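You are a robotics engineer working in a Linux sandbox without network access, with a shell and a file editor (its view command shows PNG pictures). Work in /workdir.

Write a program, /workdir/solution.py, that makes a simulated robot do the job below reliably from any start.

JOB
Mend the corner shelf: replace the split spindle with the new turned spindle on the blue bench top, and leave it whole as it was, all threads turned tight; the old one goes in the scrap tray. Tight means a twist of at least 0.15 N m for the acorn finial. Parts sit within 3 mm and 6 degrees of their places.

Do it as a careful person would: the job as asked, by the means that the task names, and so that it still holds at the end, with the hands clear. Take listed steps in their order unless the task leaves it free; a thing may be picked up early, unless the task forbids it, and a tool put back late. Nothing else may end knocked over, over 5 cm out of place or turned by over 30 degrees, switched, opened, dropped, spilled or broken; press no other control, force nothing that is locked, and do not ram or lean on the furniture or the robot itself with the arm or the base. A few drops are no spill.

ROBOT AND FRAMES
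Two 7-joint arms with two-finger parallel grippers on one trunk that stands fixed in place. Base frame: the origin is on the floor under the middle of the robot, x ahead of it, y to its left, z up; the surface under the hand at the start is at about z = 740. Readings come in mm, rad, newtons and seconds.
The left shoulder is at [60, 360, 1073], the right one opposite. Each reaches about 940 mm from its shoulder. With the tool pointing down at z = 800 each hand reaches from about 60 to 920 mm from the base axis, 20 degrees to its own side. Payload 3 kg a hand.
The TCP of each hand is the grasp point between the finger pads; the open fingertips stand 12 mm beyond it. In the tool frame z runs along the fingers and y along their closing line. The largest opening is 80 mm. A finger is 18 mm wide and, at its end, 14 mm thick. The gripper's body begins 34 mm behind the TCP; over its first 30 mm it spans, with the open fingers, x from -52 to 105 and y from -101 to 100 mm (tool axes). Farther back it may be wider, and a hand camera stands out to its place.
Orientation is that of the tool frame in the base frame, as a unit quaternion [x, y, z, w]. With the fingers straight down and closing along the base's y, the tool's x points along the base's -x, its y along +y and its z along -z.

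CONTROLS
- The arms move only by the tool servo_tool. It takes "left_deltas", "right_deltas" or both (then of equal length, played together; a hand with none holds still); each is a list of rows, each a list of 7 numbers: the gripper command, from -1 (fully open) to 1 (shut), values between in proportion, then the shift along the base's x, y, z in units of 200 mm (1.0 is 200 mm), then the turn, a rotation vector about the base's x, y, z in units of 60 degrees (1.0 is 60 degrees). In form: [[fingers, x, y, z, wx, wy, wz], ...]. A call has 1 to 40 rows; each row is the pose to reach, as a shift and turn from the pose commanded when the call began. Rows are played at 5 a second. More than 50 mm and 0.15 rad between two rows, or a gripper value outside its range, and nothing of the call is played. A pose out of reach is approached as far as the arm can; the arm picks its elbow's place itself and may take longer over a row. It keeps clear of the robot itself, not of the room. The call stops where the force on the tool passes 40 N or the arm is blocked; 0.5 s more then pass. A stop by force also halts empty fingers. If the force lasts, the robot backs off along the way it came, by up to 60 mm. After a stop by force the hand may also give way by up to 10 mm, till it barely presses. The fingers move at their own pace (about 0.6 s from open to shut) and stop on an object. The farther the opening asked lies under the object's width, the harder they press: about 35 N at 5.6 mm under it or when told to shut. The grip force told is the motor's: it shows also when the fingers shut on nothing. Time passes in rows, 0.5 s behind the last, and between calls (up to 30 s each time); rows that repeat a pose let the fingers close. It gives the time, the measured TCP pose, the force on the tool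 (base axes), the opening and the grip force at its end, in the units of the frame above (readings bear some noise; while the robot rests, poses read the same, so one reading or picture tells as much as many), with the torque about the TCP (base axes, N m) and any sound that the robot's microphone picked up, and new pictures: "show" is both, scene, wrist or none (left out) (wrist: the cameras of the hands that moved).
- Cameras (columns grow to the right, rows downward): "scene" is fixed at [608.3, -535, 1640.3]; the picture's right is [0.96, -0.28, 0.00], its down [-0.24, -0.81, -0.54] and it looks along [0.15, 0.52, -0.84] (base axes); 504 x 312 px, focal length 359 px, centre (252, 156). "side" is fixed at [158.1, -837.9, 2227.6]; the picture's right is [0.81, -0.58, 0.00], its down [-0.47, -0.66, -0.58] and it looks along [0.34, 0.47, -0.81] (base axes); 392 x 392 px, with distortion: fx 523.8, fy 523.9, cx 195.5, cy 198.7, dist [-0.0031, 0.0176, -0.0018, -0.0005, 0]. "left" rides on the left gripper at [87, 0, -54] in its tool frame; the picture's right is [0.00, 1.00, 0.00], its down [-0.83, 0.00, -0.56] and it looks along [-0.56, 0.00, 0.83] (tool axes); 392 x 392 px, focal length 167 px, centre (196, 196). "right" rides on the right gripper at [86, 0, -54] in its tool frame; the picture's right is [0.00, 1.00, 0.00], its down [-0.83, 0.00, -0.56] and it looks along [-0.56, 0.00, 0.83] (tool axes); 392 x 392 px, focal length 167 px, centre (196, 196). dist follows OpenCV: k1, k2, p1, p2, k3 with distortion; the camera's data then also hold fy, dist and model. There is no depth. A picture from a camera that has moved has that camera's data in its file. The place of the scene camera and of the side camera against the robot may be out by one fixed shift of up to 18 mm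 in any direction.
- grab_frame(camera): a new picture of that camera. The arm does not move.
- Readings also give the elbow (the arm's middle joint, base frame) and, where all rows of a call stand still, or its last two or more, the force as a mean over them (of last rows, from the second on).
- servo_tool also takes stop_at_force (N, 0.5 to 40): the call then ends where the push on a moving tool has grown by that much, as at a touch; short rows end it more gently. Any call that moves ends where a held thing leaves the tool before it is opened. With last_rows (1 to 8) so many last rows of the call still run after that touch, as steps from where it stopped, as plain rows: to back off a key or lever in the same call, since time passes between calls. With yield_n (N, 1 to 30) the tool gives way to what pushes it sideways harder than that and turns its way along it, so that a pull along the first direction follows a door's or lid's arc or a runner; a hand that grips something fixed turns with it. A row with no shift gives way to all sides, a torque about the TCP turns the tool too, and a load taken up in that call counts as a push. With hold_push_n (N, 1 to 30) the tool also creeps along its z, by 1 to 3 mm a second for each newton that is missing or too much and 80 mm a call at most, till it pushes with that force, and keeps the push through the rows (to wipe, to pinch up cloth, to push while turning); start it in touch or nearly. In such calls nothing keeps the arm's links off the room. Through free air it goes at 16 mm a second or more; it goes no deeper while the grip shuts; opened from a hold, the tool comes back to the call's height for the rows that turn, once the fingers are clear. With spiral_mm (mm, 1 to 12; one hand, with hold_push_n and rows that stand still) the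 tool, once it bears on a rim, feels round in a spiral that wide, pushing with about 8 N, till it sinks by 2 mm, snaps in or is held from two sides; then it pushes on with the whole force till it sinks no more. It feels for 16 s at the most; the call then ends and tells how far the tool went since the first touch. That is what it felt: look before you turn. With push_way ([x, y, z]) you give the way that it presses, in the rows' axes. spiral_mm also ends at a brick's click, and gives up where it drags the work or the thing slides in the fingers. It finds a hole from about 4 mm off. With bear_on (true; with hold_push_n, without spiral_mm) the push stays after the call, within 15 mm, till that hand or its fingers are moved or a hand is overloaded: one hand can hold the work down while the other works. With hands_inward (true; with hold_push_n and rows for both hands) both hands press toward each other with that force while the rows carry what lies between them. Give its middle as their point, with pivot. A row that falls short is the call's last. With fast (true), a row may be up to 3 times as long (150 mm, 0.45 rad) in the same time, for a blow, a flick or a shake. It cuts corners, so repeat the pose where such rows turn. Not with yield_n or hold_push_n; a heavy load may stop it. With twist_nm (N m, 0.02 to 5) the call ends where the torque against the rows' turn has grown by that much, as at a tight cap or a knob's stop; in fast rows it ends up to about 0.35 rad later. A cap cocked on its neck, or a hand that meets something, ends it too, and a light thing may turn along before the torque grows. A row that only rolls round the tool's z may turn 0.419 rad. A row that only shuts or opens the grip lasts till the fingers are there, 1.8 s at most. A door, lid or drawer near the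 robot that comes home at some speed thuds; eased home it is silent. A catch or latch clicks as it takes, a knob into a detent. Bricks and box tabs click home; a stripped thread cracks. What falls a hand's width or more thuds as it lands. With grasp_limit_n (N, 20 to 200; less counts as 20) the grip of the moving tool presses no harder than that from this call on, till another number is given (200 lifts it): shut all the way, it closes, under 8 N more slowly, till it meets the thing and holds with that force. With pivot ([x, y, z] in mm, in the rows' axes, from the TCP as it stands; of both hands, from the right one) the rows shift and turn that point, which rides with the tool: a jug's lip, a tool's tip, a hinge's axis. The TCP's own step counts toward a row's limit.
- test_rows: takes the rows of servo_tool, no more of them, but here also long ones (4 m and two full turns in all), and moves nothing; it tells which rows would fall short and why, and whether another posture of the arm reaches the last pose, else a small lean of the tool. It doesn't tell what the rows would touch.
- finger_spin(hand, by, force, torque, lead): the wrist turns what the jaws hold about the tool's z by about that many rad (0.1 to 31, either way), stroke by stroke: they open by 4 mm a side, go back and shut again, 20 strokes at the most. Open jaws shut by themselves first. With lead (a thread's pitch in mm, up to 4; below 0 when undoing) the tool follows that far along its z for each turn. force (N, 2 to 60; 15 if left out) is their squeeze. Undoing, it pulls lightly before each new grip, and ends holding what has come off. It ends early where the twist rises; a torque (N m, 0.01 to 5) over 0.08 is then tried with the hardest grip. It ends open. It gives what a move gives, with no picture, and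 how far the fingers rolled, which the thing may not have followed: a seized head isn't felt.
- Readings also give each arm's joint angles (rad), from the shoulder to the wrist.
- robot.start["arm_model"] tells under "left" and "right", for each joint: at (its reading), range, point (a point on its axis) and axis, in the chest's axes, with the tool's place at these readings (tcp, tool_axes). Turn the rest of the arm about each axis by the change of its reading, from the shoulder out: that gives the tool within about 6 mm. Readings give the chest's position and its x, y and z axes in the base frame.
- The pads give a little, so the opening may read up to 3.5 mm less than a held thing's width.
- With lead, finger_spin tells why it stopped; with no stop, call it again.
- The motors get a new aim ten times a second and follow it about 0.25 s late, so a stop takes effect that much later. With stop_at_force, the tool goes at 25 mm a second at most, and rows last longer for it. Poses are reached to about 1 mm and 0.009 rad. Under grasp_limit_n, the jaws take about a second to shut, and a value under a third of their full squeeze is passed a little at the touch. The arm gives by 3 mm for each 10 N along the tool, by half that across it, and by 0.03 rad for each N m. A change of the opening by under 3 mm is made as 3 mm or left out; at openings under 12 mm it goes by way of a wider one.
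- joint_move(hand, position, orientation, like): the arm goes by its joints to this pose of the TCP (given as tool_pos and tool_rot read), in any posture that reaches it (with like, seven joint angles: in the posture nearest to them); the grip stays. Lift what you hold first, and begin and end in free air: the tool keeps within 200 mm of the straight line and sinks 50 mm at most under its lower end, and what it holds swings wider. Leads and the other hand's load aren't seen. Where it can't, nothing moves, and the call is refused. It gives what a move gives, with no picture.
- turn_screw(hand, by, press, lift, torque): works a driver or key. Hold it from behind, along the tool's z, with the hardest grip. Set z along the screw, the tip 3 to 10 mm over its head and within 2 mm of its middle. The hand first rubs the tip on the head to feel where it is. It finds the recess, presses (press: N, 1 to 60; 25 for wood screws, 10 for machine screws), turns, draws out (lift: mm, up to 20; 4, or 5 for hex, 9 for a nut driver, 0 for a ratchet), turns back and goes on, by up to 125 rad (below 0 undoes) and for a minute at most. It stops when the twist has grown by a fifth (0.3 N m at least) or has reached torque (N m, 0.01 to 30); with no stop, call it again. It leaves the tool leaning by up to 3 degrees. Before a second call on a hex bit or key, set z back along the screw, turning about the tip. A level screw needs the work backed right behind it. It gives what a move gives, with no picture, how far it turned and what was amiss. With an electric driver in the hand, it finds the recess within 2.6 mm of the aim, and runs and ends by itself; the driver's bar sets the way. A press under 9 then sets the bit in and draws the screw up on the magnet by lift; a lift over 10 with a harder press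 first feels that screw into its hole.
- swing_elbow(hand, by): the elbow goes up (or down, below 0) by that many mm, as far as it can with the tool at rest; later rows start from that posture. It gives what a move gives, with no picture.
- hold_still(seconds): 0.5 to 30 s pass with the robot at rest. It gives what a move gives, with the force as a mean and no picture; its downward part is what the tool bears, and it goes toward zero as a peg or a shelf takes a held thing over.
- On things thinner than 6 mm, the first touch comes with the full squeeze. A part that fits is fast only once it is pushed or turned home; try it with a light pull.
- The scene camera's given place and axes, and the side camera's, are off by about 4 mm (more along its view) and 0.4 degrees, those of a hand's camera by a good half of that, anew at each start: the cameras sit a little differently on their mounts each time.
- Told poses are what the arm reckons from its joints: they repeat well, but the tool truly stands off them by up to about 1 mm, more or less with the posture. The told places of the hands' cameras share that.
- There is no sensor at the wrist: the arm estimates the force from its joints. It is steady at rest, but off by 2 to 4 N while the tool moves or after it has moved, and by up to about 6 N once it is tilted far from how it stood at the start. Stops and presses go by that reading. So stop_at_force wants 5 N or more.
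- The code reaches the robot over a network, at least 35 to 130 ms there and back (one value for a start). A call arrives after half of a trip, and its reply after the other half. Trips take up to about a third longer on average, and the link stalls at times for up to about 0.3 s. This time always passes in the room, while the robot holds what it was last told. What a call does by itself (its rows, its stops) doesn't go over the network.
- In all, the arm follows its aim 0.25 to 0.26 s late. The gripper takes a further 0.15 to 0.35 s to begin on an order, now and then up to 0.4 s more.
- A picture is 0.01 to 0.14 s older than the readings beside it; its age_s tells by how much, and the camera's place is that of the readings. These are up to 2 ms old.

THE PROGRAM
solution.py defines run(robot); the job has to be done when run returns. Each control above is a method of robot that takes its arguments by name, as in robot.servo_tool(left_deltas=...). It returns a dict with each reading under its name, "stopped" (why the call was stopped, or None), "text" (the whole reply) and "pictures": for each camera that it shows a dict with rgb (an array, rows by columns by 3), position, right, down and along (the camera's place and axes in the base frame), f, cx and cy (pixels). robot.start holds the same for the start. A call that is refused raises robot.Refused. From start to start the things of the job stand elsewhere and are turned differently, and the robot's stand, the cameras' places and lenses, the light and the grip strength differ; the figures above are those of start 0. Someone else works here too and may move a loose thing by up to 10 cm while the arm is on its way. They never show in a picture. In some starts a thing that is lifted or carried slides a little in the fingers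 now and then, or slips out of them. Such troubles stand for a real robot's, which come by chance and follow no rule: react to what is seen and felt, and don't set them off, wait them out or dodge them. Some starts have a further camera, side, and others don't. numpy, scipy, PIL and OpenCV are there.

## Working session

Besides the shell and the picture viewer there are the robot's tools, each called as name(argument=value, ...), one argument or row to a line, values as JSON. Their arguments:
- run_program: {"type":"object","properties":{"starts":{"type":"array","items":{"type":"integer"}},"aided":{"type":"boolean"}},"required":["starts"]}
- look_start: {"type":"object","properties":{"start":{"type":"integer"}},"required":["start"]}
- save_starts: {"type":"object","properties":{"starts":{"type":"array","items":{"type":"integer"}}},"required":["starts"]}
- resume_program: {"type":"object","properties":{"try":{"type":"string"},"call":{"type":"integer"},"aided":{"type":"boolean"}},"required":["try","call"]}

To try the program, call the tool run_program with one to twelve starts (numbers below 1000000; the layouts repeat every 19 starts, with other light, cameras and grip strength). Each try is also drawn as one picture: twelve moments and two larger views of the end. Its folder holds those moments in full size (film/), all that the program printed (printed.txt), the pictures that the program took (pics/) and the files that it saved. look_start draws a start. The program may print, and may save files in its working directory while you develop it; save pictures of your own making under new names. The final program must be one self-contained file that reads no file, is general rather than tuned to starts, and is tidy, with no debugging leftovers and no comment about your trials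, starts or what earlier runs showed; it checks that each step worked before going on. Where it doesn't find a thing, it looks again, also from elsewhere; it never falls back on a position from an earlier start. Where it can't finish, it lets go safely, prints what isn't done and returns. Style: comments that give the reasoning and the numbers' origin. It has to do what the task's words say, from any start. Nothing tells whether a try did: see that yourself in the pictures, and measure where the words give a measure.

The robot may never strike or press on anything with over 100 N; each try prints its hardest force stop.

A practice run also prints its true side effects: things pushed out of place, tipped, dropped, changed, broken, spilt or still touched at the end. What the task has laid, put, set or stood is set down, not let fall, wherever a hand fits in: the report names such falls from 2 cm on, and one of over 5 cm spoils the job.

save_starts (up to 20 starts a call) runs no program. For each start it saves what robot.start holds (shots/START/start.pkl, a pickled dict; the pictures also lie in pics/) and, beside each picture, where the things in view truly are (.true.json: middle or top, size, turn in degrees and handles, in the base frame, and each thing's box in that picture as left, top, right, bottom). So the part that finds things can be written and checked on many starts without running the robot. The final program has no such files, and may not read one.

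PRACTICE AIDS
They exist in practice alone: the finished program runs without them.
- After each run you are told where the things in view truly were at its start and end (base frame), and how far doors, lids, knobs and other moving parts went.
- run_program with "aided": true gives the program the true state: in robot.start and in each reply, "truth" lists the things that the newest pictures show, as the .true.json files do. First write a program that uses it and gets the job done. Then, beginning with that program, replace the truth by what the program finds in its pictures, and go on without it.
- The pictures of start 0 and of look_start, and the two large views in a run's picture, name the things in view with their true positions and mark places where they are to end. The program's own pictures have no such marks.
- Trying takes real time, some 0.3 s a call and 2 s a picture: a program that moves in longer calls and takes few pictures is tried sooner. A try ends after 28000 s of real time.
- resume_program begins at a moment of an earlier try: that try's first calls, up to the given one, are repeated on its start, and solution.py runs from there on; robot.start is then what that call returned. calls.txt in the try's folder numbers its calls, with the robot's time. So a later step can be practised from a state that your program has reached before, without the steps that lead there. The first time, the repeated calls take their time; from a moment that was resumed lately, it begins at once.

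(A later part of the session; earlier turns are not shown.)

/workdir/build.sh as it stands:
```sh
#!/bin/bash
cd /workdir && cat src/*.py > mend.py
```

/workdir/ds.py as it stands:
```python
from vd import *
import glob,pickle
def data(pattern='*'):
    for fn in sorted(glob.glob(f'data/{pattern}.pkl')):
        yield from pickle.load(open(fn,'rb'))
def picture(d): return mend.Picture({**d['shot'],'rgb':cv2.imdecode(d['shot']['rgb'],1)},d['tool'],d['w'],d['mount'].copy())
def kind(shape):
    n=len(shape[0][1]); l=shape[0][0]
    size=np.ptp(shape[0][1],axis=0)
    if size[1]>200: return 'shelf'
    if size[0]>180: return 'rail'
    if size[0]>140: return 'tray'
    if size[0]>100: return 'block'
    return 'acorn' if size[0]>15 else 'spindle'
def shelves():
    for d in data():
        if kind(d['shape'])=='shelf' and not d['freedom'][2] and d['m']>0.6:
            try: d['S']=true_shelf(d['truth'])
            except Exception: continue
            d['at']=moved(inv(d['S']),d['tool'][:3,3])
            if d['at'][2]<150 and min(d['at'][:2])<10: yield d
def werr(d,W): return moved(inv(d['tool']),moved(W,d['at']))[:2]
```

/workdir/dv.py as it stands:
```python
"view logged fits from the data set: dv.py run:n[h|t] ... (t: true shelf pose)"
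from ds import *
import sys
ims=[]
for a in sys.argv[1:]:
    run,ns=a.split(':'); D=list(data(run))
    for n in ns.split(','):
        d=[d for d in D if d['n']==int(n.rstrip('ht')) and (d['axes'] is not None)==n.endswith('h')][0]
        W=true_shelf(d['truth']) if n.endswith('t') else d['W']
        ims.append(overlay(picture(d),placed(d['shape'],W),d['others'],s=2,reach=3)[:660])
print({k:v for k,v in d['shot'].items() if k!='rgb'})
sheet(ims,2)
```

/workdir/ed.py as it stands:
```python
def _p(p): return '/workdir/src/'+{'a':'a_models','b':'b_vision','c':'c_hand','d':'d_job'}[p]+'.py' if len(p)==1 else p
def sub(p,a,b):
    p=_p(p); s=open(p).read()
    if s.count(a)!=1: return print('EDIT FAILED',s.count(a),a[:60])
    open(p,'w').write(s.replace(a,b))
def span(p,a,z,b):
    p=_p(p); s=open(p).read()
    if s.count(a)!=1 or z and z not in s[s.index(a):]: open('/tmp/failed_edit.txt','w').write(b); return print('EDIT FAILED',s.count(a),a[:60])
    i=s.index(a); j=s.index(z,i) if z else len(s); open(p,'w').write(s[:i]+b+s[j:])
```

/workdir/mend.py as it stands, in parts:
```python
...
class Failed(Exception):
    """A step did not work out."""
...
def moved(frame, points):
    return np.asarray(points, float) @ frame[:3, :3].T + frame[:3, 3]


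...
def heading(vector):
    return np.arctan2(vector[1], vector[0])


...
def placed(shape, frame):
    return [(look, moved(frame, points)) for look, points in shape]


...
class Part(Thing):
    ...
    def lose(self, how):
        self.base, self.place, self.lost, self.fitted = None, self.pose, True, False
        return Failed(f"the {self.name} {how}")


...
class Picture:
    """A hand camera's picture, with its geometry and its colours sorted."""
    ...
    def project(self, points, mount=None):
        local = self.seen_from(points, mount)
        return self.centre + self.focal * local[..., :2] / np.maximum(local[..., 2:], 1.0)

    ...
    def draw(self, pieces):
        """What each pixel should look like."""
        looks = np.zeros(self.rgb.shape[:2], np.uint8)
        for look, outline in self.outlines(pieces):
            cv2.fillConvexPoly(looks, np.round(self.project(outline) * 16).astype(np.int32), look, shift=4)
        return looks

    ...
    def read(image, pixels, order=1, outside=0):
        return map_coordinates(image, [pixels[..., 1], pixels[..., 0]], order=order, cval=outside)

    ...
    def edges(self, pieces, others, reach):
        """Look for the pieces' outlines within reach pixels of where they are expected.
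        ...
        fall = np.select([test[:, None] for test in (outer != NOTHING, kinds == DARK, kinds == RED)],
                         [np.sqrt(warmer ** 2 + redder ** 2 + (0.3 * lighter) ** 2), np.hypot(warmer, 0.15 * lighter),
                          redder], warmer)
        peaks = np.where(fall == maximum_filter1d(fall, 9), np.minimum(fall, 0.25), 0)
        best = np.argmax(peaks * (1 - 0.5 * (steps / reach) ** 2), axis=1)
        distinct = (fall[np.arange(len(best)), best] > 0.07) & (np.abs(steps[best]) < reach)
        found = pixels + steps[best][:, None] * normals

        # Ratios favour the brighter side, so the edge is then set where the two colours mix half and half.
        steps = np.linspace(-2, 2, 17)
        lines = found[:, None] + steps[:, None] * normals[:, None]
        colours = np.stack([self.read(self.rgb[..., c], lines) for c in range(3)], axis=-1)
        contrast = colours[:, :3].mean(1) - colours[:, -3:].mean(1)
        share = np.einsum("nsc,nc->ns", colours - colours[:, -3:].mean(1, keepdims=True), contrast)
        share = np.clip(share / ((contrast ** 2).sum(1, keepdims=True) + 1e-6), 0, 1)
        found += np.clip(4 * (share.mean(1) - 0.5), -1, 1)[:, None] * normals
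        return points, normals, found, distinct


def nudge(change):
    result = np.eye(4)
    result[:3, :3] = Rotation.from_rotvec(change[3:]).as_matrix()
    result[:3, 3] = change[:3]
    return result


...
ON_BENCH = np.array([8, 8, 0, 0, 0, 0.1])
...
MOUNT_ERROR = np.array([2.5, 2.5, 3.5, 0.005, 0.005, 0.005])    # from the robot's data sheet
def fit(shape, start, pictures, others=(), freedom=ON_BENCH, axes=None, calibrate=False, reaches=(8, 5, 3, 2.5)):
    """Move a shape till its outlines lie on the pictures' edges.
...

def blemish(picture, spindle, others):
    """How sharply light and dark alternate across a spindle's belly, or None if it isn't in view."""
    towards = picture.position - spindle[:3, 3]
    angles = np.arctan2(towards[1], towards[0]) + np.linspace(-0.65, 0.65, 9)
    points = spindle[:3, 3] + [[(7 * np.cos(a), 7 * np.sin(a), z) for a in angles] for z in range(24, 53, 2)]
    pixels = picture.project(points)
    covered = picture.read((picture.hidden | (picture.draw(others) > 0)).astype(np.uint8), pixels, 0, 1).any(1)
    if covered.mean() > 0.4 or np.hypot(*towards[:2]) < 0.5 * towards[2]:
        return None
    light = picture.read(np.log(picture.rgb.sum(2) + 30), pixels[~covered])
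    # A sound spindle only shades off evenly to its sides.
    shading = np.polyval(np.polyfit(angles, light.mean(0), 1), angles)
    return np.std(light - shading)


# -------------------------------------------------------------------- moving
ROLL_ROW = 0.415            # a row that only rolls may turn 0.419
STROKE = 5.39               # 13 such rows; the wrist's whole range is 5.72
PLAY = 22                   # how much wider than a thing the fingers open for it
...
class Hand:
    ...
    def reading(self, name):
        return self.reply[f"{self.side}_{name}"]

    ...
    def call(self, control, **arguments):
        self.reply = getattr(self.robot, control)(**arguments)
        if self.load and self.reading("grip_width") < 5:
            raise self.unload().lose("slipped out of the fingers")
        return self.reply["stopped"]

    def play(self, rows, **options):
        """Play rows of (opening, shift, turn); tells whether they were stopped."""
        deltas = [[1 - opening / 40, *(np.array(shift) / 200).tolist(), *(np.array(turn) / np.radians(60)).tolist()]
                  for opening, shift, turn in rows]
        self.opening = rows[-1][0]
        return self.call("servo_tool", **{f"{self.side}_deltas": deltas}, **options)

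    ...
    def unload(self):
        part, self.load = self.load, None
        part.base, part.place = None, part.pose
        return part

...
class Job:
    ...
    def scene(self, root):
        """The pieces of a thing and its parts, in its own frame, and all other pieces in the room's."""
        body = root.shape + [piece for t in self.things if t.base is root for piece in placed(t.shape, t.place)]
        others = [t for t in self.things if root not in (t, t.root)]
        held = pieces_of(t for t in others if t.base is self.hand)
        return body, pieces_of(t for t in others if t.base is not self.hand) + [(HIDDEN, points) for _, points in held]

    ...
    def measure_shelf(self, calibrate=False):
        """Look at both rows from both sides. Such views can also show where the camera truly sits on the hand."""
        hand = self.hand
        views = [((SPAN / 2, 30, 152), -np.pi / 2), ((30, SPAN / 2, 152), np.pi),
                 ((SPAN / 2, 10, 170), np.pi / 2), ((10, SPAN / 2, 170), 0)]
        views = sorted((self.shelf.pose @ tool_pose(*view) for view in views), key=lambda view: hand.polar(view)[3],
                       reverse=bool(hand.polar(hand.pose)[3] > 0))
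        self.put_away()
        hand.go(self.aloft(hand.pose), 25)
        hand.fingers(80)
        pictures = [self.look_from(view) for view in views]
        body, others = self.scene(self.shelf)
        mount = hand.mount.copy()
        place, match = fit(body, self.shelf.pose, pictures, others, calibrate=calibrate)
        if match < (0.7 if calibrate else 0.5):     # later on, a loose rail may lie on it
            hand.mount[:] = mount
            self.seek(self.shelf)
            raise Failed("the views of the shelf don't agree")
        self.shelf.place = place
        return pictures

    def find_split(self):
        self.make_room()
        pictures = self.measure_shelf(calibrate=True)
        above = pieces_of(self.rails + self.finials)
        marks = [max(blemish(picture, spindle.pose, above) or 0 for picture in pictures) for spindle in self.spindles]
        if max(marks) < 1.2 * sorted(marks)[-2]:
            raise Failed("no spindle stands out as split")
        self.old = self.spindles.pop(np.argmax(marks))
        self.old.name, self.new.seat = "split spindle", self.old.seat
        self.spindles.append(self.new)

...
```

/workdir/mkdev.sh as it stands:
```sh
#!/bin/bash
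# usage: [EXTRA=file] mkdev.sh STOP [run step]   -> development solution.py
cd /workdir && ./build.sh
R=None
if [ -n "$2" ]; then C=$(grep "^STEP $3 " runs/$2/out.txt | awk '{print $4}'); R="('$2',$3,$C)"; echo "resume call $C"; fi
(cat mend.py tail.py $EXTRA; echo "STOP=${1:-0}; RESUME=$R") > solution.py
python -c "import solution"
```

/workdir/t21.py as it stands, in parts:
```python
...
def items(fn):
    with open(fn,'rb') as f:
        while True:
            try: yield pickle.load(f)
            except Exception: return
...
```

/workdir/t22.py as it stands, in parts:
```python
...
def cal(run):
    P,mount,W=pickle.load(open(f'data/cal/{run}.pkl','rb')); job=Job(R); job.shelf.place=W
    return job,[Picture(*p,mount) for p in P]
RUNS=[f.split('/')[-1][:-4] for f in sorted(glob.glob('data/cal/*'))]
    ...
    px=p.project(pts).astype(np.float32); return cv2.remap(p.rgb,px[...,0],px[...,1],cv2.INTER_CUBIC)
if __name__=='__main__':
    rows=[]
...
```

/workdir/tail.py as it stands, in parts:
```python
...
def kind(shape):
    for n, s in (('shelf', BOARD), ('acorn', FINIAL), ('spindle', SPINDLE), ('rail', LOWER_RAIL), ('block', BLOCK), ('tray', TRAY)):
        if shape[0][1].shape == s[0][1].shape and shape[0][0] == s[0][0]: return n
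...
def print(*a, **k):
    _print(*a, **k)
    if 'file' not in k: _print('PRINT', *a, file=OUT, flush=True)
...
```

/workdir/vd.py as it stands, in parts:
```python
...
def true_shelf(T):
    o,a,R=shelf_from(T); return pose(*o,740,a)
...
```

```bash
cd /workdir && python - <<'E'
from ed import *
span('b','def blemish(','','''def blemish(picture, spindle, others):
    """How much colour a spindle's belly loses along a line with sound wood on both sides; 0 if it isn't in view.

    A split is pale and black, and gives over 0.1. Grain and shadows give under 0.05.
    """
    towards = picture.position - spindle[:3, 3]
    angles = heading(towards) + np.linspace(-1, 1, 17)
    points = spindle[:3, 3] + [[(7 * np.cos(a), 7 * np.sin(a), z) for a in angles] for z in range(24, 53, 2)]
    pixels = picture.project(points)
    covered = picture.read((picture.hidden | (picture.draw(others) > 0)).astype(np.uint8), pixels, 0, 1).any(1)
    if covered.mean() > 0.4 or np.hypot(*towards[:2]) < 0.5 * towards[2]:
        return 0.0
    warmth = picture.read(picture.warmth, pixels[~covered])
    left, right = (np.maximum.accumulate(warmth[:, ::way], axis=1)[:, ::way] for way in (1, -1))
    return (np.minimum(left, right) - warmth).max(1).mean()


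''')
span('d','        marks = [max(blemish','            raise Failed("no spindle stands','''        marks = [max(blemish(picture, spindle.pose, above) for picture in pictures) for spindle in self.spindles]
        if max(marks) <= 2 * sorted(marks)[-2]:
''')
sub('d','(0.7 if calibrate else 0.5):    ','(0.65 if calibrate else 0.5):   ')
span('c','        if self.load and self.reading("grip_width") < 5:','    def play(','''        stopped = self.reply["stopped"] or ""
        if self.load and ("left the tool" in stopped or self.reading("grip_width") < 5):
            raise self.unload().lose("slipped out of the fingers")
        return stopped

''')
E
grep -h "left the tool" runs/*/out.txt | grep -o " w [0-9.]* [0-9.]*" | awk '$2>4{printf "%s,", $0}'; echo; ./build.sh; python t16.py >/dev/null; python dv.py 036_start215:229,345 036_start249:323,319 > /dev/null; grep -h "fit@\(229\|345\) " runs/036_start215/out.txt;  grep -h "fit@\(323\|319\) " runs/036_start249/out.txt
```

```text
 w 14.8 0.1,
  fit@229  rail 0.47 [ 505.44 -429.65  739.26  149.75] err (array([-0.16, -0.46, -0.73]), 'tilt', 1.4, 0) 
  fit@345  acorn 0.51 [ 739.73 -249.5   838.21 -175.17] err (array([0.73, 0.5 , 0.21]), 'tilt', 0.0, 0) 
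  fit@345  acorn 0.51 [ 739.77 -249.51  838.21 -175.17] err (array([0.77, 0.49, 0.21]), 'tilt', 0.0, 0) 
  fit@319  rail 0.61 [ 480.95 -353.63  740.12  150.16] err (array([-0.77,  0.39,  0.12]), 'tilt', 0.2, 0) 
  fit@323  block 0.45 [ 613.89 -259.21  740.    -89.86] err (array([-109.11, -122.21,   -1.  ]), 'tilt', 0.0, 0) 
  fit@323  acorn 0.98 [ 499.75 -174.76  740.05  160.  ] err (array([-1.2 ,  0.17,  0.05]), 'tilt', 0.3, 0) 
  fit@323  acorn 0.99 [ 473.79 -249.74  740.02  122.19] err (array([-1.22,  0.3 ,  0.02]), 'tilt', 0.1, 0) 
  fit@323  acorn 0.99 [ 423.52 -124.68  740.06  164.16] err (array([-1.5 ,  0.2 ,  0.06]), 'tilt', 0.3, 0) Traceback (most recent call last):
  File "/workdir/dv.py", line 8, in <module>
    d=[d for d in D if d['n']==int(n.rstrip('ht')) and (d['axes'] is not None)==n.endswith('h')][0]
      ~~~~~~~~~~~~~~~~~~~~~~~~~~~~~~~~~~~~~~~~~~~~~~~~~~~~~~~~~~~~~~~~~~~~~~~~~~~~~~~~~~~~~~~~~~^^^
IndexError: list index out of range
```

View /workdir/pics/m1.png

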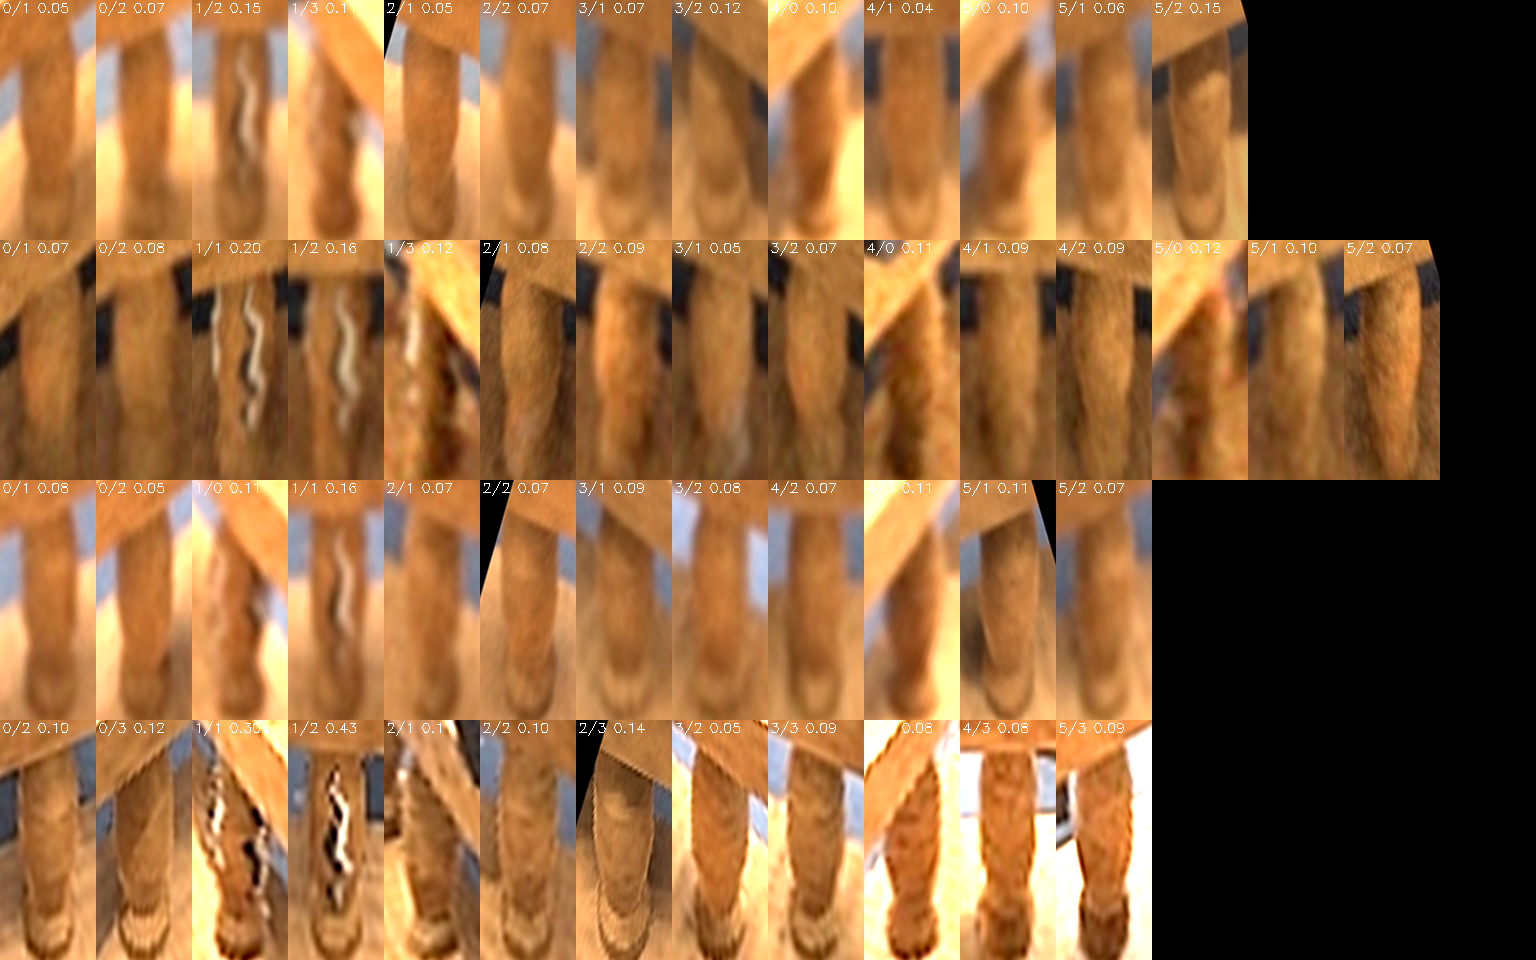

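```bash
cd /workdir && grep -h "rail\|STEP" runs/036_start215/out.txt | grep -v inhand | awk '{k=$1; if(k!=last || k=="STEP") print; last=k}' | sed -n '/STEP 10/,/STEP 12/p' | cut -c1-150; rm pics/m1.png; N=$(grep -h "fit@.*  rail" runs/036_start215/out.txt | head -1 | sed 's/.*fit@\([0-9]*\).*/\1/'); python dv.py 036_start215:$N,229,243h 036_start249:319 > /dev/null
```

```text
STEP 10 call 203 real 530: fit the lower rail
  fit@216  rail 0.62 [ 505.43 -430.66  740.52  149.69] err (array([-0.32, -1.61,  0.51]), 'tilt', 0.3, 0) 
  hunt@219 lower rail 0.86 [ 504.55 -430.68  739.26  149.7 ] err (array([-1.05, -1.49, -0.73]), 'tilt', 1.4, 0) 14s
  fit@227  rail 0.64 [ 504.56 -430.36  739.26  149.05] err (array([-1.02, -1.15, -0.73]), 'tilt', 1.4, 0) 
  fit@229  rail 0.47 [ 505.44 -429.65  739.26  149.75] err (array([-0.16, -0.46, -0.73]), 'tilt', 1.4, 0) 
  fit@237 held rail 0.75 [-6.6  -0.65 15.84] err (array([-0.75, -1.69,  0.13]), 'tilt', 0.4, 0) 
  fit@243 held rail 0.57 [-6.95 -0.53 15.89] err (array([ 0.53, -0.73, -0.43]), 'tilt', 0.7, 0) 
STEP 11 call 251 real 635: fit the upper rail
  fit@267  rail 0.63 [349.56 -96.9  741.21 -89.83] err (array([-0.4 , -4.99,  1.19]), 'tilt', 0.6, 0) 
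  hunt@270 upper rail 0.92 [348.57 -93.03 739.79 -89.8 ] err (array([-0.86, -0.98, -0.22]), 'tilt', 3.6, 0) 15s
  fit@278  rail 0.61 [348.02 -93.77 739.79 -89.84] err (array([-1.41, -1.72, -0.22]), 'tilt', 3.6, 0) 
  fit@280  rail 0.61 [348.51 -93.6  739.79 -89.83] err (array([-0.91, -1.56, -0.22]), 'tilt', 3.6, 0) 
  fit@288 held rail 0.75 [-7.15  0.24 14.89] err (array([-0.27, -0.58,  0.36]), 'tilt', 0.3, 0) 
  fit@294 held rail 0.73 [-7.68  0.23 15.07] err (array([-0.28, -1.11, -0.27]), 'tilt', 0.7, 0) 
STEP 12 call 302 real 754: fit the first finial
```

View /workdir/pics/m1.png

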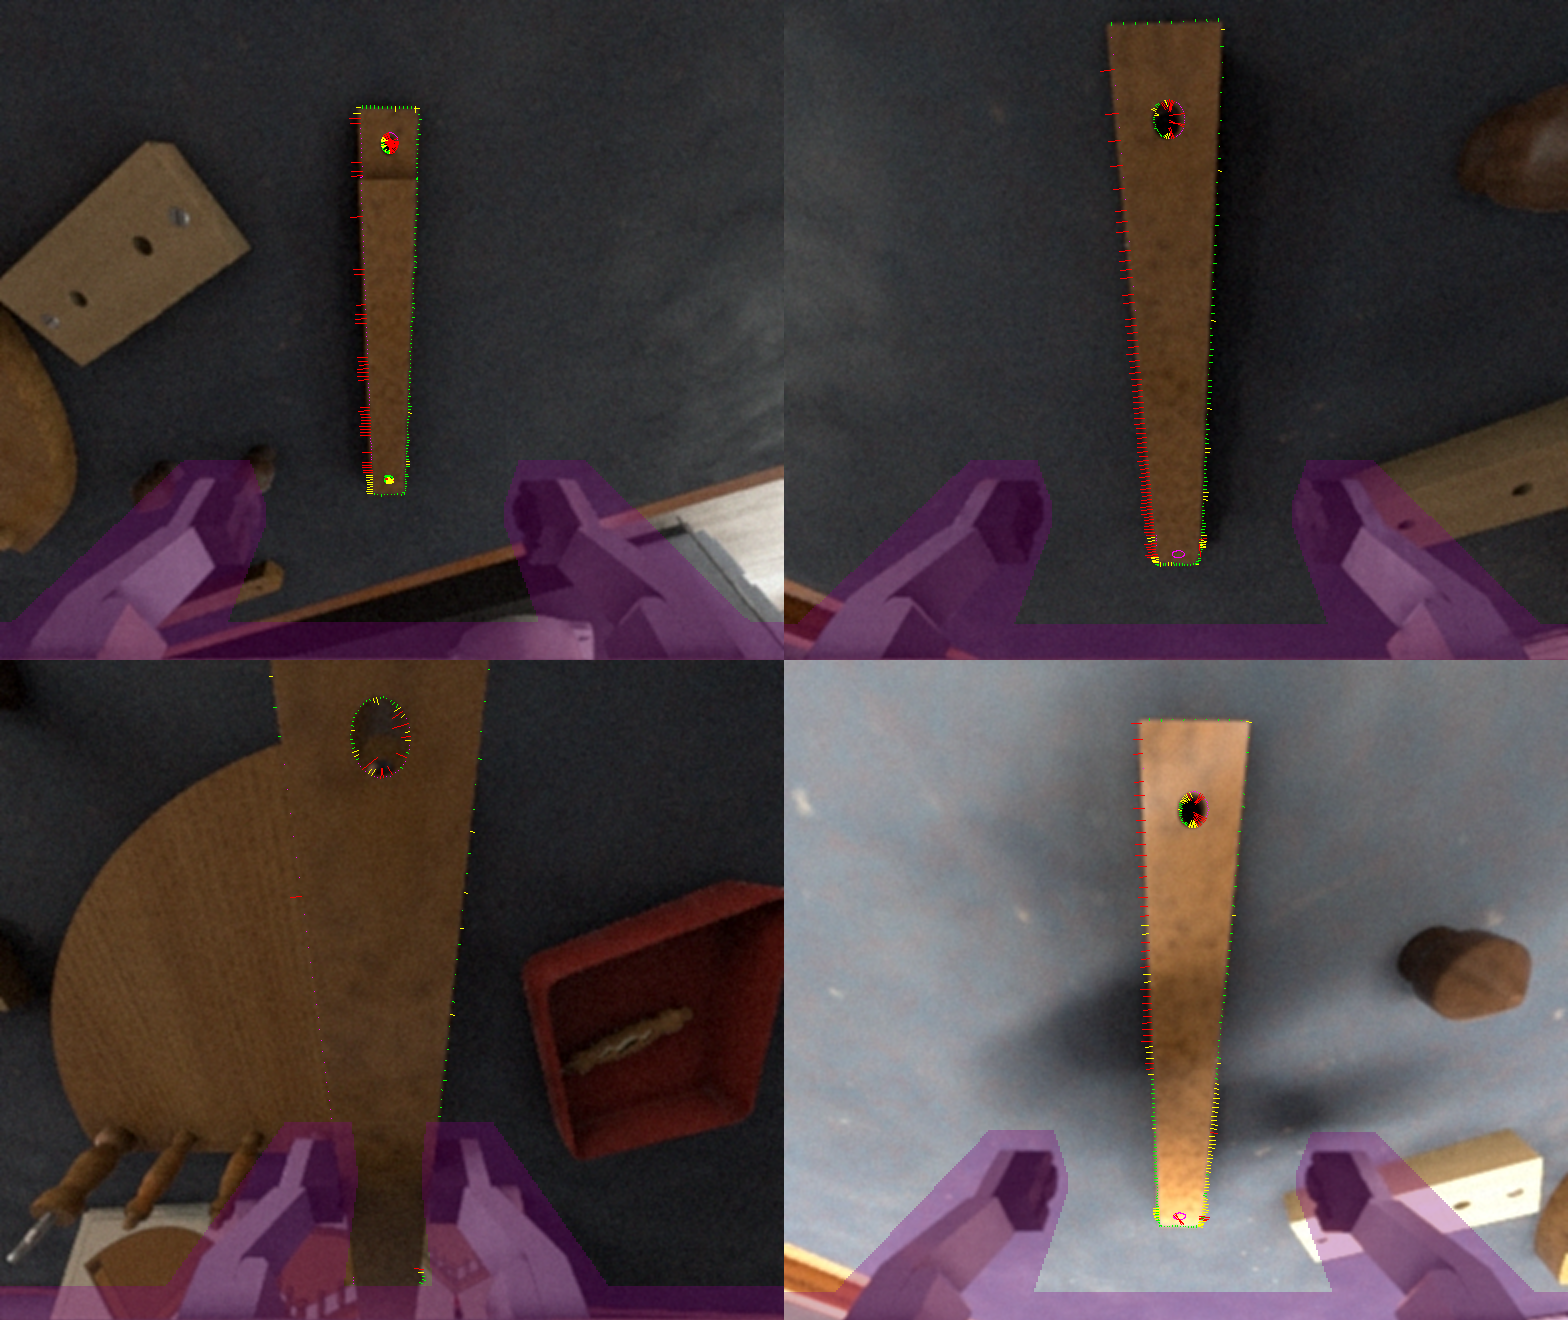

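```bash
cd /workdir && cat > t24.py <<'E'
from t22 import *
import mend
def fit2(shape, start, pictures, others, calibrate, freedom=ON_BENCH, reaches=(5,3,2.5), bloom=1):
    frame=np.eye(4); frame[:3,3]=start[:3,3]; rest=inv(frame)@start
    values=np.zeros(13); values[6:12]=pictures[0].mount/MOUNT_ERROR*calibrate
    where=lambda v: frame@nudge(v[:6]*freedom)@rest
    def misses(v,S):
        now,mount=where(v),v[6:12]*MOUNT_ERROR if calibrate else None
        return np.concatenate([((p.project(moved(now,pts),mount)-f)*n).sum(1) for p,pts,n,f in S])+v[12]*bloom
    for reach in reaches:
        now,S,e=where(values),[],0
        for p in pictures:
            pts,n,f,d=p.edges(placed(shape,now),list(others),reach); S.append((p,moved(inv(now),pts[d]),n[d],f[d])); e+=len(pts)
        values=least_squares(lambda v:np.r_[misses(v,S),np.repeat(v,25)/5],values,loss='cauchy',f_scale=reach/5,max_nfev=15).x
        if calibrate: pictures[0].mount[:]=values[6:12]*MOUNT_ERROR
        m=np.sum(np.abs(misses(values,S))<1.2)/e
    return where(values),m,values[12],sum(len(s[1]) for s in S)/e
if __name__=='__main__':
  from ds import data,picture,kind
  for run in RUNS[-12:]+['017_start55','019_start62']:
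    job,pics=cal(run); body,others=job.scene(job.shelf); m0=pics[0].mount.copy()
    _,a,_,_=fit2(body,job.shelf.pose,pics,others,True,bloom=0)
    W,m,b,d=fit2(body,job.shelf.pose,pics,others,True)
    o=[]
    for D in data(run):
        if kind(D['shape'])=='rail' and D['axes'] is None and len(o)<4:
            r=fit2(D['shape'],D['W'],[picture(D)],D['others'],False); o.append(f"{D['m']:.2f}>{r[1]:.2f} b{r[2]:.2f}")
    print(run,f'{a:.2f}>{m:.2f} distinct {d:.2f} bloom {b:.2f}',m0[:3],pics[0].mount[:3],*o)
E
python t24.py
```

```text
024_start51 0.96>0.96 distinct 0.99 bloom -0.10 [-0.38 -1.32  1.49] [-0.4  -1.33  1.39] 0.98>0.99 b0.19 0.97>0.98 b0.18 0.68>0.68 b-0.06 0.60>0.62 b0.06
024_start53 0.97>0.97 distinct 0.99 bloom -0.08 [-1.18 -0.12  1.95] [-1.12 -0.12  1.88] 0.98>0.99 b0.22 1.00>1.00 b0.11 0.96>0.96 b0.29 0.94>0.96 b0.11
025_start51 0.96>0.96 distinct 0.99 bloom -0.07 [-0.38 -1.32  1.38] [-0.35 -1.33  1.31] 0.99>0.99 b0.20 0.99>0.99 b0.15 0.99>0.86 b0.41 0.99>0.87 b0.32
025_start53 0.97>0.97 distinct 0.99 bloom -0.09 [-1.21 -0.01  1.93] [-1.15  0.    1.85]
026_start0 0.91>0.92 distinct 0.97 bloom 0.20 [-1.25 -3.09  2.66] [-1.16 -2.93  2.91] 0.90>0.89 b0.39 0.76>0.74 b0.48 0.96>0.94 b0.29 0.95>0.96 b0.19
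026_start3 0.97>0.97 distinct 1.00 bloom -0.00 [-2.26  1.75  9.67] [-2.28  1.77  9.68] 1.00>1.00 b0.05 0.97>0.97 b0.02 0.98>0.97 b0.08 1.00>1.00 b-0.02
027_start0 0.91>0.91 distinct 0.96 bloom 0.20 [-1.34 -2.97  2.59] [-1.33 -2.83  2.83] 0.99>0.98 b0.24 0.98>0.96 b0.31 0.96>0.90 b0.27 0.73>0.74 b0.17
027_start10 0.91>0.92 distinct 0.96 bloom -0.16 [-0.76  0.05 -2.54] [-0.73 -0.07 -2.7 ] 0.84>0.72 b0.41 0.78>0.78 b0.21 0.88>0.78 b0.43 0.79>0.78 b0.20
027_start42 0.96>0.96 distinct 0.99 bloom 0.04 [-2.39  2.29 -1.03] [-2.4   2.28 -1.02] 0.97>0.96 b0.03 0.84>0.84 b-0.10 1.00>1.00 b0.03 1.00>1.00 b-0.07
027_start45 0.97>0.98 distinct 1.00 bloom -0.07 [-1.17  1.01  5.45] [-1.09  0.96  5.37] 1.00>1.00 b0.08 1.00>1.00 b0.08 0.98>0.98 b0.12 0.97>0.97 b0.05
036_start215 0.76>0.76 distinct 0.89 bloom 0.36 [-1.3  -2.91 -0.79] [-1.83 -2.65 -0.31] 0.62>0.68 b0.80 0.64>0.64 b0.86 0.47>0.60 b0.91 0.63>0.72 b0.75
036_start249 0.91>0.91 distinct 0.97 bloom -0.04 [2.35 1.13 2.81] [2.39 1.11 2.77] 0.81>0.79 b0.47 0.61>0.64 b0.50 0.82>0.78 b0.49 0.82>0.74 b0.33
017_start55 0.90>0.89 distinct 0.95 bloom -0.29 [ 1.66 -1.91 -1.27] [ 2.16 -1.99 -1.58] 0.82>0.82 b0.52 0.00>0.00 b0.00 0.87>0.87 b0.50 0.93>0.87 b0.40
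019_start62 0.97>0.96 distinct 0.99 bloom -0.06 [-1.87  0.09  0.1 ] [-1.93  0.11  0.05] 0.98>0.98 b0.15 0.96>0.96 b0.12 1.00>0.98 b0.22 0.99>0.99 b-0.01
```

```bash
cd /workdir && cat > t25.py <<'E'
"compare variants of the vision code on the logged fits"
import sys,types,collections,numpy as np,cv2
from ds import data,kind
from vd import true_shelf
src=open('mend.py').read()
def variant(*subs):
    s=src
    for a,b in subs:
        assert a in s,a; s=s.replace(a,b)
    m=types.ModuleType('v'); exec(s,m.__dict__); return m
def compare(V,runs):
  for run in runs:
    D=[d for d in data(run) if d['m']>0.45 and not (d['freedom'][2] and d['axes'] is None)]
    for name,m in V.items():
        R=collections.defaultdict(list); E=[]
        for d in D:
            p=m.Picture({**d['shot'],'rgb':cv2.imdecode(d['shot']['rgb'],1)},d['tool'],d['w'],d['mount'].copy())
            W,x=m.fit(d['shape'],d['start'],[p],d['others'],d['freedom'],d['axes'],**d['k'])
            k=kind(d['shape']); R[k+'H'*(d['axes'] is not None)].append(x)
            if k=='shelf':
                try: S=true_shelf(d['truth']); E.append(np.linalg.norm(((W@np.linalg.inv(S)-np.eye(4))@d['tool'])[:2,3]))
                except Exception: pass
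        print(run[4:],name,' '.join(f'{k} {np.min(v):.2f}/{np.mean(v):.2f}' for k,v in sorted(R.items())),f'err {np.mean(E):.2f}/{np.max(E):.1f}')
E
cat > t26.py <<'E'
from t25 import *
A='for c in range(3)], axis=-1)\n'
V={'base':variant(),'g2.2':variant((A,A[:-1]+'**2.2\n')),
 'g2.2w':variant((A,A[:-1]+'**2.2\n'),('np.linspace(-2, 2, 17)','np.linspace(-2.75, 2.75, 17)'),('np.clip(4 * (share.mean(1) - 0.5), -1, 1)','np.clip(5.5 * (share.mean(1) - 0.5), -1.6, 1.6)'))}
compare(V,['036_start215','036_start249','027_start0','027_start42'])
E
time python t26.py
```

```text
start215 base acorn 0.92/0.95 acornH 0.60/0.78 block 0.86/0.87 rail 0.47/0.60 railH 0.51/0.72 shelf 0.75/0.85 spindleH 0.54/0.72 tray 0.72/0.75 err 1.58/2.6
start215 g2.2 acorn 0.93/0.96 acornH 0.71/0.83 block 0.86/0.87 rail 0.53/0.65 railH 0.54/0.76 shelf 0.77/0.86 spindleH 0.55/0.71 tray 0.79/0.82 err 1.57/2.6
start215 g2.2w acorn 0.88/0.94 acornH 0.72/0.85 block 0.90/0.91 rail 0.66/0.78 railH 0.53/0.84 shelf 0.75/0.84 spindleH 0.59/0.73 tray 0.89/0.90 err 1.86/3.5
start249 base acorn 0.93/0.98 acornH 0.68/0.91 block 0.97/0.99 rail 0.61/0.80 railH 0.75/0.83 shelf 0.59/0.86 spindleH 0.58/0.74 tray 0.66/0.66 err 1.73/3.8
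start249 g2.2 acorn 0.94/0.98 acornH 0.86/0.95 block 0.97/0.98 rail 0.71/0.87 railH 0.75/0.85 shelf 0.56/0.88 spindleH 0.56/0.73 tray 0.65/0.66 err 1.67/3.6
start249 g2.2w acorn 0.92/0.98 acornH 0.87/0.95 block 0.89/0.90 rail 0.76/0.91 railH 0.75/0.89 shelf 0.58/0.86 spindleH 0.45/0.69 tray 0.66/0.66 err 1.72/3.5
start0 base acorn 0.79/0.92 acornH 0.63/0.88 block 0.92/0.94 rail 0.73/0.92 railH 0.71/0.90 shelf 0.54/0.89 spindleH 0.73/0.86 tray 0.74/0.76 err 1.23/4.2
start0 g2.2 acorn 0.77/0.92 acornH 0.63/0.89 block 0.92/0.94 rail 0.74/0.92 railH 0.71/0.89 shelf 0.54/0.88 spindleH 0.73/0.88 tray 0.76/0.78 err 1.26/4.5
start0 g2.2w acorn 0.77/0.93 acornH 0.68/0.87 block 0.92/0.93 rail 0.75/0.93 railH 0.67/0.89 shelf 0.53/0.88 spindleH 0.71/0.85 tray 0.80/0.83 err 1.36/4.7
start42 base acorn 0.91/0.97 acornH 0.75/0.93 block 0.98/0.98 rail 0.84/0.95 railH 0.76/0.88 shelf 0.90/0.96 spindleH 0.86/0.89 tray 0.74/0.75 err 1.01/1.6
start42 g2.2 acorn 0.90/0.97 acornH 0.86/0.92 block 0.98/0.98 rail 0.81/0.95 railH 0.76/0.88 shelf 0.90/0.96 spindleH 0.85/0.89 tray 0.75/0.76 err 1.02/1.6
start42 g2.2w acorn 0.92/0.97 acornH 0.80/0.89 block 0.96/0.97 rail 0.80/0.95 railH 0.76/0.89 shelf 0.78/0.93 spindleH 0.77/0.88 tray 0.75/0.76 err 1.05/1.6
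real	1m19.104s
user	1m17.897s
sys	0m0.136s
```

```bash
cd /workdir && python - <<'E'
from ed import *
span('b','        # Ratios favour the brighter side','        return points, normals, found, distinct','''        # Ratios favour the brighter side, so the edge is then set where the two sides' light mixes
        # half and half. The usual gamma of 2.2 turns a pixel's value into light.
        lines = found[:, None] + np.linspace(-2.4, 2.4, 17)[:, None] * normals[:, None]
        colours = np.stack([self.read(self.rgb[..., c], lines) for c in range(3)], axis=-1) ** 2.2
        contrast = colours[:, :3].mean(1) - colours[:, -3:].mean(1)
        share = np.einsum("nsc,nc->ns", colours - colours[:, -3:].mean(1, keepdims=True), contrast)
        share = np.clip(share / ((contrast ** 2).sum(1, keepdims=True) + 1e-6), 0, 1)
        found += np.clip(4.8 * (share.mean(1) - 0.5), -1.4, 1.4)[:, None] * normals
''')
E
./mkdev.sh 0
```

```text
(no output)
```

run_program(
  starts=[235,254,241,205,211,218],
  aided=true,
)

```text
start 235: the program ran to its end; ended at 952 s after 414 calls; force stops 0; side effects: none; picture: runs/037_start235/film.png
truly, at the start (base frame, mm): galleried corner shelf middle [471.0, 4.0, 793.0], turned 104.0 degrees; turned spindle middle [582.0, -21.0, 790.0], turned 104.0 degrees; turned spindle middle [615.0, -260.0, 789.0], turned -90.0 degrees; turned spindle middle [558.0, 74.0, 790.0], turned 104.0 degrees; turned spindle middle [546.0, -81.0, 790.0], turned 104.0 degrees; turned spindle middle [499.0, -93.0, 790.0], turned 104.0 degrees; turned spindle middle [451.0, -106.0, 790.0], turned 104.0 degrees; lower gallery rail middle [569.0, 28.0, 829.0], turned 104.0 degrees; upper gallery rail middle [497.0, -94.0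, 829.0], turned -166.0 degrees; acorn finial middle [594.0, -69.0, 857.0], turned 104.0 degrees; acorn finial middle [546.0, 122.0, 857.0], turned 104.0 degrees; acorn finial middle [403.0, -118.0, 857.0], turned 104.0 degrees; split spindle middle [570.0, 26.0, 790.0], turned 104.0 degrees; scrap tray top [761.0, 138.0, 744.0], turned -93.0 degrees
truly, at the end (base frame, mm): galleried corner shelf middle [469.0, 3.0, 793.0], turned 105.0 degrees; turned spindle middle [580.0, -21.0, 790.0], turned 106.0 degrees; turned spindle middle [567.0, 27.0, 790.0], turned -110.0 degrees; turned spindle middle [554.0, 75.0, 790.0], turned 105.0 degrees; turned spindle middle [545.0, -81.0, 790.0], turned 105.0 degrees; turned spindle middle [498.0, -94.0, 790.0], turned 104.0 degrees; turned spindle middle [450.0, -107.0, 790.0], turned 104.0 degrees; lower gallery rail middle [567.0, 29.0, 829.0], turned 105.0 degrees; upper gallery rail middle [496.0, -94.0, 829.0], turned -165.0 degrees; acorn finial middle [593.0, -68.0, 857.0], turned 138.0 degrees; acorn finial middle [541.0, 122.0, 857.0], turned 145.0 degrees; acorn finial middle [403.0, -120.0, 857.0], turned -140.0 degrees; split spindle middle [756.0, 137.0, 752.0], turned -70.0 degrees; scrap tray top [762.0, 139.0, 744.0], turned -93.0 degrees
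The shelf is mended.

start 254: the program ran to its end; ended at 1050 s after 456 calls; force stops 0; side effects: none; picture: runs/037_start254/film.png
truly, at the start (base frame, mm): galleried corner shelf middle [471.0, 4.0, 793.0], turned 104.0 degrees; turned spindle middle [582.0, -21.0, 790.0], turned 104.0 degrees; turned spindle middle [615.0, -260.0, 789.0], turned -90.0 degrees; turned spindle middle [558.0, 74.0, 790.0], turned 104.0 degrees; turned spindle middle [546.0, -81.0, 790.0], turned 104.0 degrees; turned spindle middle [499.0, -93.0, 790.0], turned 104.0 degrees; turned spindle middle [451.0, -106.0, 790.0], turned 104.0 degrees; lower gallery rail middle [569.0, 28.0, 829.0], turned 104.0 degrees; upper gallery rail middle [497.0, -94.0, 829.0], turned -166.0 degrees; acorn finial middle [594.0, -69.0, 857.0], turned 104.0 degrees; acorn finial middle [546.0, 122.0, 857.0], turned 104.0 degrees; acorn finial middle [403.0, -118.0, 857.0], turned 104.0 degrees; split spindle middle [570.0, 26.0, 790.0], turned 104.0 degrees; scrap tray top [761.0, 138.0, 744.0], turned -93.0 degrees; scrap tray middle [761.0, 138.0, 757.0], turned -93.0 degrees
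truly, at the end (base frame, mm): galleried corner shelf middle [466.0, 2.0, 793.0], turned 104.0 degrees; turned spindle middle [576.0, -24.0, 790.0], turned 105.0 degrees; turned spindle middle [564.0, 24.0, 790.0], turned -91.0 degrees; turned spindle middle [552.0, 72.0, 790.0], turned 104.0 degrees; turned spindle middle [540.0, -84.0, 790.0], turned 104.0 degrees; turned spindle middle [493.0, -96.0, 790.0], turned 104.0 degrees; turned spindle middle [445.0, -108.0, 790.0], turned 103.0 degrees; lower gallery rail middle [564.0, 26.0, 829.0], turned 104.0 degrees; upper gallery rail middle [491.0, -96.0, 829.0], turned -166.0 degrees; acorn finial middle [589.0, -72.0, 857.0], turned 30.0 degrees; acorn finial middle [540.0, 119.0, 857.0], turned 100.0 degrees; acorn finial middle [397.0, -120.0, 857.0], turned 57.0 degrees; split spindle middle [756.0, 135.0, 752.0], turned 94.0 degrees; scrap tray top [762.0, 139.0, 744.0], turned -93.0 degrees
Trying to fit the upper rail: the fingers met something on their way to the upper rail
The shelf is mended.

start 241: the program ran to its end; ended at 1060 s after 476 calls; force stops 0; side effects: none; picture: runs/037_start241/film.png
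truly, at the start (base frame, mm): galleried corner shelf middle [510.0, -259.0, 793.0], turned 158.0 degrees; turned spindle middle [596.0, -185.0, 790.0], turned 158.0 degrees; turned spindle middle [615.0, -460.0, 789.0], turned -90.0 degrees; turned spindle middle [505.0, -148.0, 790.0], turned 158.0 degrees; turned spindle middle [623.0, -250.0, 790.0], turned 158.0 degrees; turned spindle middle [604.0, -295.0, 790.0], turned 158.0 degrees; turned spindle middle [586.0, -341.0, 790.0], turned 158.0 degrees; lower gallery rail middle [549.0, -166.0, 829.0], turned 158.0 degrees; upper gallery rail middle [604.0, -297.0, 829.0], turned -112.0 degrees; acorn finial middle [642.0, -204.0, 857.0], turned 158.0 degrees; acorn finial middle [460.0, -129.0, 857.0], turned 158.0 degrees; acorn finial middle [567.0, -386.0, 857.0], turned 158.0 degrees; split spindle middle [551.0, -166.0, 790.0], turned 158.0 degrees; scrap tray top [615.0, 130.0, 744.0], turned -90.0 degrees; scrap tray middle [615.0, 130.0, 757.0], turned -90.0 degrees
truly, at the end (base frame, mm): galleried corner shelf middle [505.0, -261.0, 793.0], turned 158.0 degrees; turned spindle middle [591.0, -187.0, 790.0], turned 158.0 degrees; turned spindle middle [546.0, -168.0, 790.0], turned -60.0 degrees; turned spindle middle [500.0, -149.0, 790.0], turned 159.0 degrees; turned spindle middle [618.0, -251.0, 790.0], turned 158.0 degrees; turned spindle middle [599.0, -297.0, 790.0], turned 158.0 degrees; turned spindle middle [581.0, -342.0, 790.0], turned 158.0 degrees; lower gallery rail middle [544.0, -167.0, 829.0], turned 158.0 degrees; upper gallery rail middle [599.0, -299.0, 829.0], turned -113.0 degrees; acorn finial middle [637.0, -206.0, 857.0], turned 121.0 degrees; acorn finial middle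 [455.0, -131.0, 857.0], turned -161.0 degrees; acorn finial middle [562.0, -388.0, 857.0], turned 173.0 degrees; split spindle middle [610.0, 129.0, 752.0], turned 110.0 degrees; scrap tray top [616.0, 130.0, 744.0], turned -90.0 degrees
Trying to fit the corner finial: the corner finial slipped out of the fingers
The shelf is mended.

start 205: the program ran to its end; ended at 987 s after 438 calls; force stops 0; side effects: none; picture: runs/037_start205/film.png
truly, at the start (base frame, mm): galleried corner shelf middle [709.0, -65.0, 793.0], turned 69.0 degrees; turned spindle middle [784.0, -150.0, 790.0], turned 69.0 degrees; turned spindle middle [665.0, -310.0, 789.0], turned -90.0 degrees; turned spindle middle [820.0, -59.0, 790.0], turned 69.0 degrees; turned spindle middle [721.0, -178.0, 790.0], turned 69.0 degrees; turned spindle middle [675.0, -160.0, 790.0], turned 69.0 degrees; turned spindle middle [629.0, -142.0, 790.0], turned 69.0 degrees; lower gallery rail middle [803.0, -103.0, 829.0], turned 69.0 degrees; upper gallery rail middle [673.0, -159.0, 829.0], turned 159.0 degrees; acorn finial middle [766.0, -196.0, 857.0], turned 69.0 degrees; acorn finial middle [838.0, -13.0, 857.0], turned 69.0 degrees; acorn finial middle [583.0, -124.0, 857.0], turned 69.0 degrees; split spindle middle [802.0, -104.0, 790.0], turned 69.0 degrees; scrap tray top [665.0, 280.0, 744.0], turned -90.0 degrees; scrap tray middle [665.0, 280.0, 757.0], turned -90.0 degrees
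truly, at the end (base frame, mm): galleried corner shelf middle [705.0, -64.0, 793.0], turned 69.0 degrees; turned spindle middle [781.0, -149.0, 790.0], turned 69.0 degrees; turned spindle middle [799.0, -103.0, 790.0], turned -122.0 degrees; turned spindle middle [816.0, -57.0, 790.0], turned 69.0 degrees; turned spindle middle [717.0, -177.0, 790.0], turned 69.0 degrees; turned spindle middle [672.0, -160.0, 790.0], turned 69.0 degrees; turned spindle middle [626.0, -143.0, 790.0], turned 69.0 degrees; lower gallery rail middle [799.0, -101.0, 829.0], turned 69.0 degrees; upper gallery rail middle [670.0, -159.0, 829.0], turned 159.0 degrees; acorn finial middle [764.0, -195.0, 857.0], turned 119.0 degrees; acorn finial middle [834.0, -11.0, 857.0], turned 120.0 degrees; acorn finial middle [580.0, -125.0, 857.0], turned -126.0 degrees; split spindle middle [660.0, 277.0, 752.0], turned 121.0 degrees; scrap tray top [665.0, 280.0, 744.0], turned -90.0 degrees
The shelf is mended.

start 211: the program ran to its end; ended at 963 s after 438 calls; force stops 0; side effects: none; picture: runs/037_start211/film.png
truly, at the start (base frame, mm): galleried corner shelf middle [675.0, -81.0, 793.0], turned -176.0 degrees; turned spindle middle [720.0, 23.0, 790.0], turned -176.0 degrees; turned spindle middle [615.0, -260.0, 789.0], turned -90.0 degrees; turned spindle middle [622.0, 17.0, 790.0], turned -176.0 degrees; turned spindle middle [773.0, -22.0, 790.0], turned -176.0 degrees; turned spindle middle [776.0, -72.0, 790.0], turned -176.0 degrees; turned spindle middle [779.0, -121.0, 790.0], turned -176.0 degrees; lower gallery rail middle [669.0, 20.0, 829.0], turned -176.0 degrees; upper gallery rail middle [776.0, -74.0, 829.0], turned -86.0 degrees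; acorn finial middle [769.0, 27.0, 857.0], turned -176.0 degrees; acorn finial middle [573.0, 14.0, 857.0], turned -176.0 degrees; acorn finial middle [782.0, -170.0, 857.0], turned -176.0 degrees; split spindle middle [671.0, 20.0, 790.0], turned -176.0 degrees; scrap tray top [620.0, 154.0, 744.0], turned -20.0 degrees; scrap tray middle [620.0, 154.0, 757.0], turned -20.0 degrees
truly, at the end (base frame, mm): galleried corner shelf middle [672.0, -84.0, 793.0], turned -176.0 degrees; turned spindle middle [716.0, 21.0, 790.0], turned -174.0 degrees; turned spindle middle [667.0, 17.0, 790.0], turned -70.0 degrees; turned spindle middle [618.0, 13.0, 790.0], turned -175.0 degrees; turned spindle middle [769.0, -25.0, 790.0], turned -177.0 degrees; turned spindle middle [772.0, -74.0, 790.0], turned -177.0 degrees; turned spindle middle [776.0, -124.0, 790.0], turned -176.0 degrees; lower gallery rail middle [664.0, 17.0, 829.0], turned -176.0 degrees; upper gallery rail middle [772.0, -76.0, 829.0], turned -86.0 degrees; acorn finial middle [765.0, 24.0, 857.0], turned -169.0 degrees; acorn finial middle [569.0, 10.0, 857.0], turned -138.0 degrees; acorn finial middle [779.0, -172.0, 857.0], turned -139.0 degrees; split spindle middle [605.0, 162.0, 752.0], turned 60.0 degrees; scrap tray top [621.0, 154.0, 744.0], turned -20.0 degrees
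The shelf is mended.

start 218: the program ran to its end; ended at 926 s after 417 calls; force stops 0; side effects: none; picture: runs/037_start218/film.png
truly, at the start (base frame, mm): galleried corner shelf middle [564.0, -148.0, 793.0], turned 112.0 degrees; turned spindle middle [677.0, -157.0, 790.0], turned 112.0 degrees; turned spindle middle [615.0, -360.0, 789.0], turned -90.0 degrees; turned spindle middle [640.0, -66.0, 790.0], turned 112.0 degrees; turned spindle middle [651.0, -221.0, 790.0], turned 112.0 degrees; turned spindle middle [605.0, -240.0, 790.0], turned 112.0 degrees; turned spindle middle [560.0, -259.0, 790.0], turned 112.0 degrees; lower gallery rail middle [658.0, -109.0, 829.0], turned 112.0 degrees; upper gallery rail middle [603.0, -241.0, 829.0], turned -158.0 degrees; acorn finial middle [696.0, -202.0, 857.0], turned 112.0 degrees; acorn finial middle [621.0, -20.0, 857.0], turned 112.0 degrees; acorn finial middle [514.0, -278.0, 857.0], turned 112.0 degrees; split spindle middle [659.0, -111.0, 790.0], turned 112.0 degrees; scrap tray top [615.0, 230.0, 744.0], turned -90.0 degrees; scrap tray middle [615.0, 230.0, 757.0], turned -90.0 degrees; shelf leaflet middle [883.0, -99.0, 873.0], turned -104.0 degrees
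truly, at the end (base frame, mm): galleried corner shelf middle [567.0, -148.0, 793.0], turned 110.0 degrees; turned spindle middle [679.0, -161.0, 790.0], turned 110.0 degrees; turned spindle middle [662.0, -115.0, 790.0], turned -71.0 degrees; turned spindle middle [646.0, -69.0, 790.0], turned 110.0 degrees; turned spindle middle [650.0, -225.0, 790.0], turned 110.0 degrees; turned spindle middle [604.0, -242.0, 790.0], turned 110.0 degrees; turned spindle middle [558.0, -259.0, 790.0], turned 111.0 degrees; lower gallery rail middle [662.0, -114.0, 829.0], turned 110.0 degrees; upper gallery rail middle [603.0, -242.0, 829.0], turned -160.0 degrees; acorn finial middle [697.0, -208.0, 857.0], turned 114.0 degrees; acorn finial middle [629.0, -23.0, 857.0], turned 169.0 degrees; acorn finial middle [512.0, -276.0, 857.0], turned 18.0 degrees; split spindle middle [610.0, 236.0, 752.0], turned 80.0 degrees; scrap tray top [616.0, 231.0, 744.0], turned -90.0 degrees
The shelf is mended.
```

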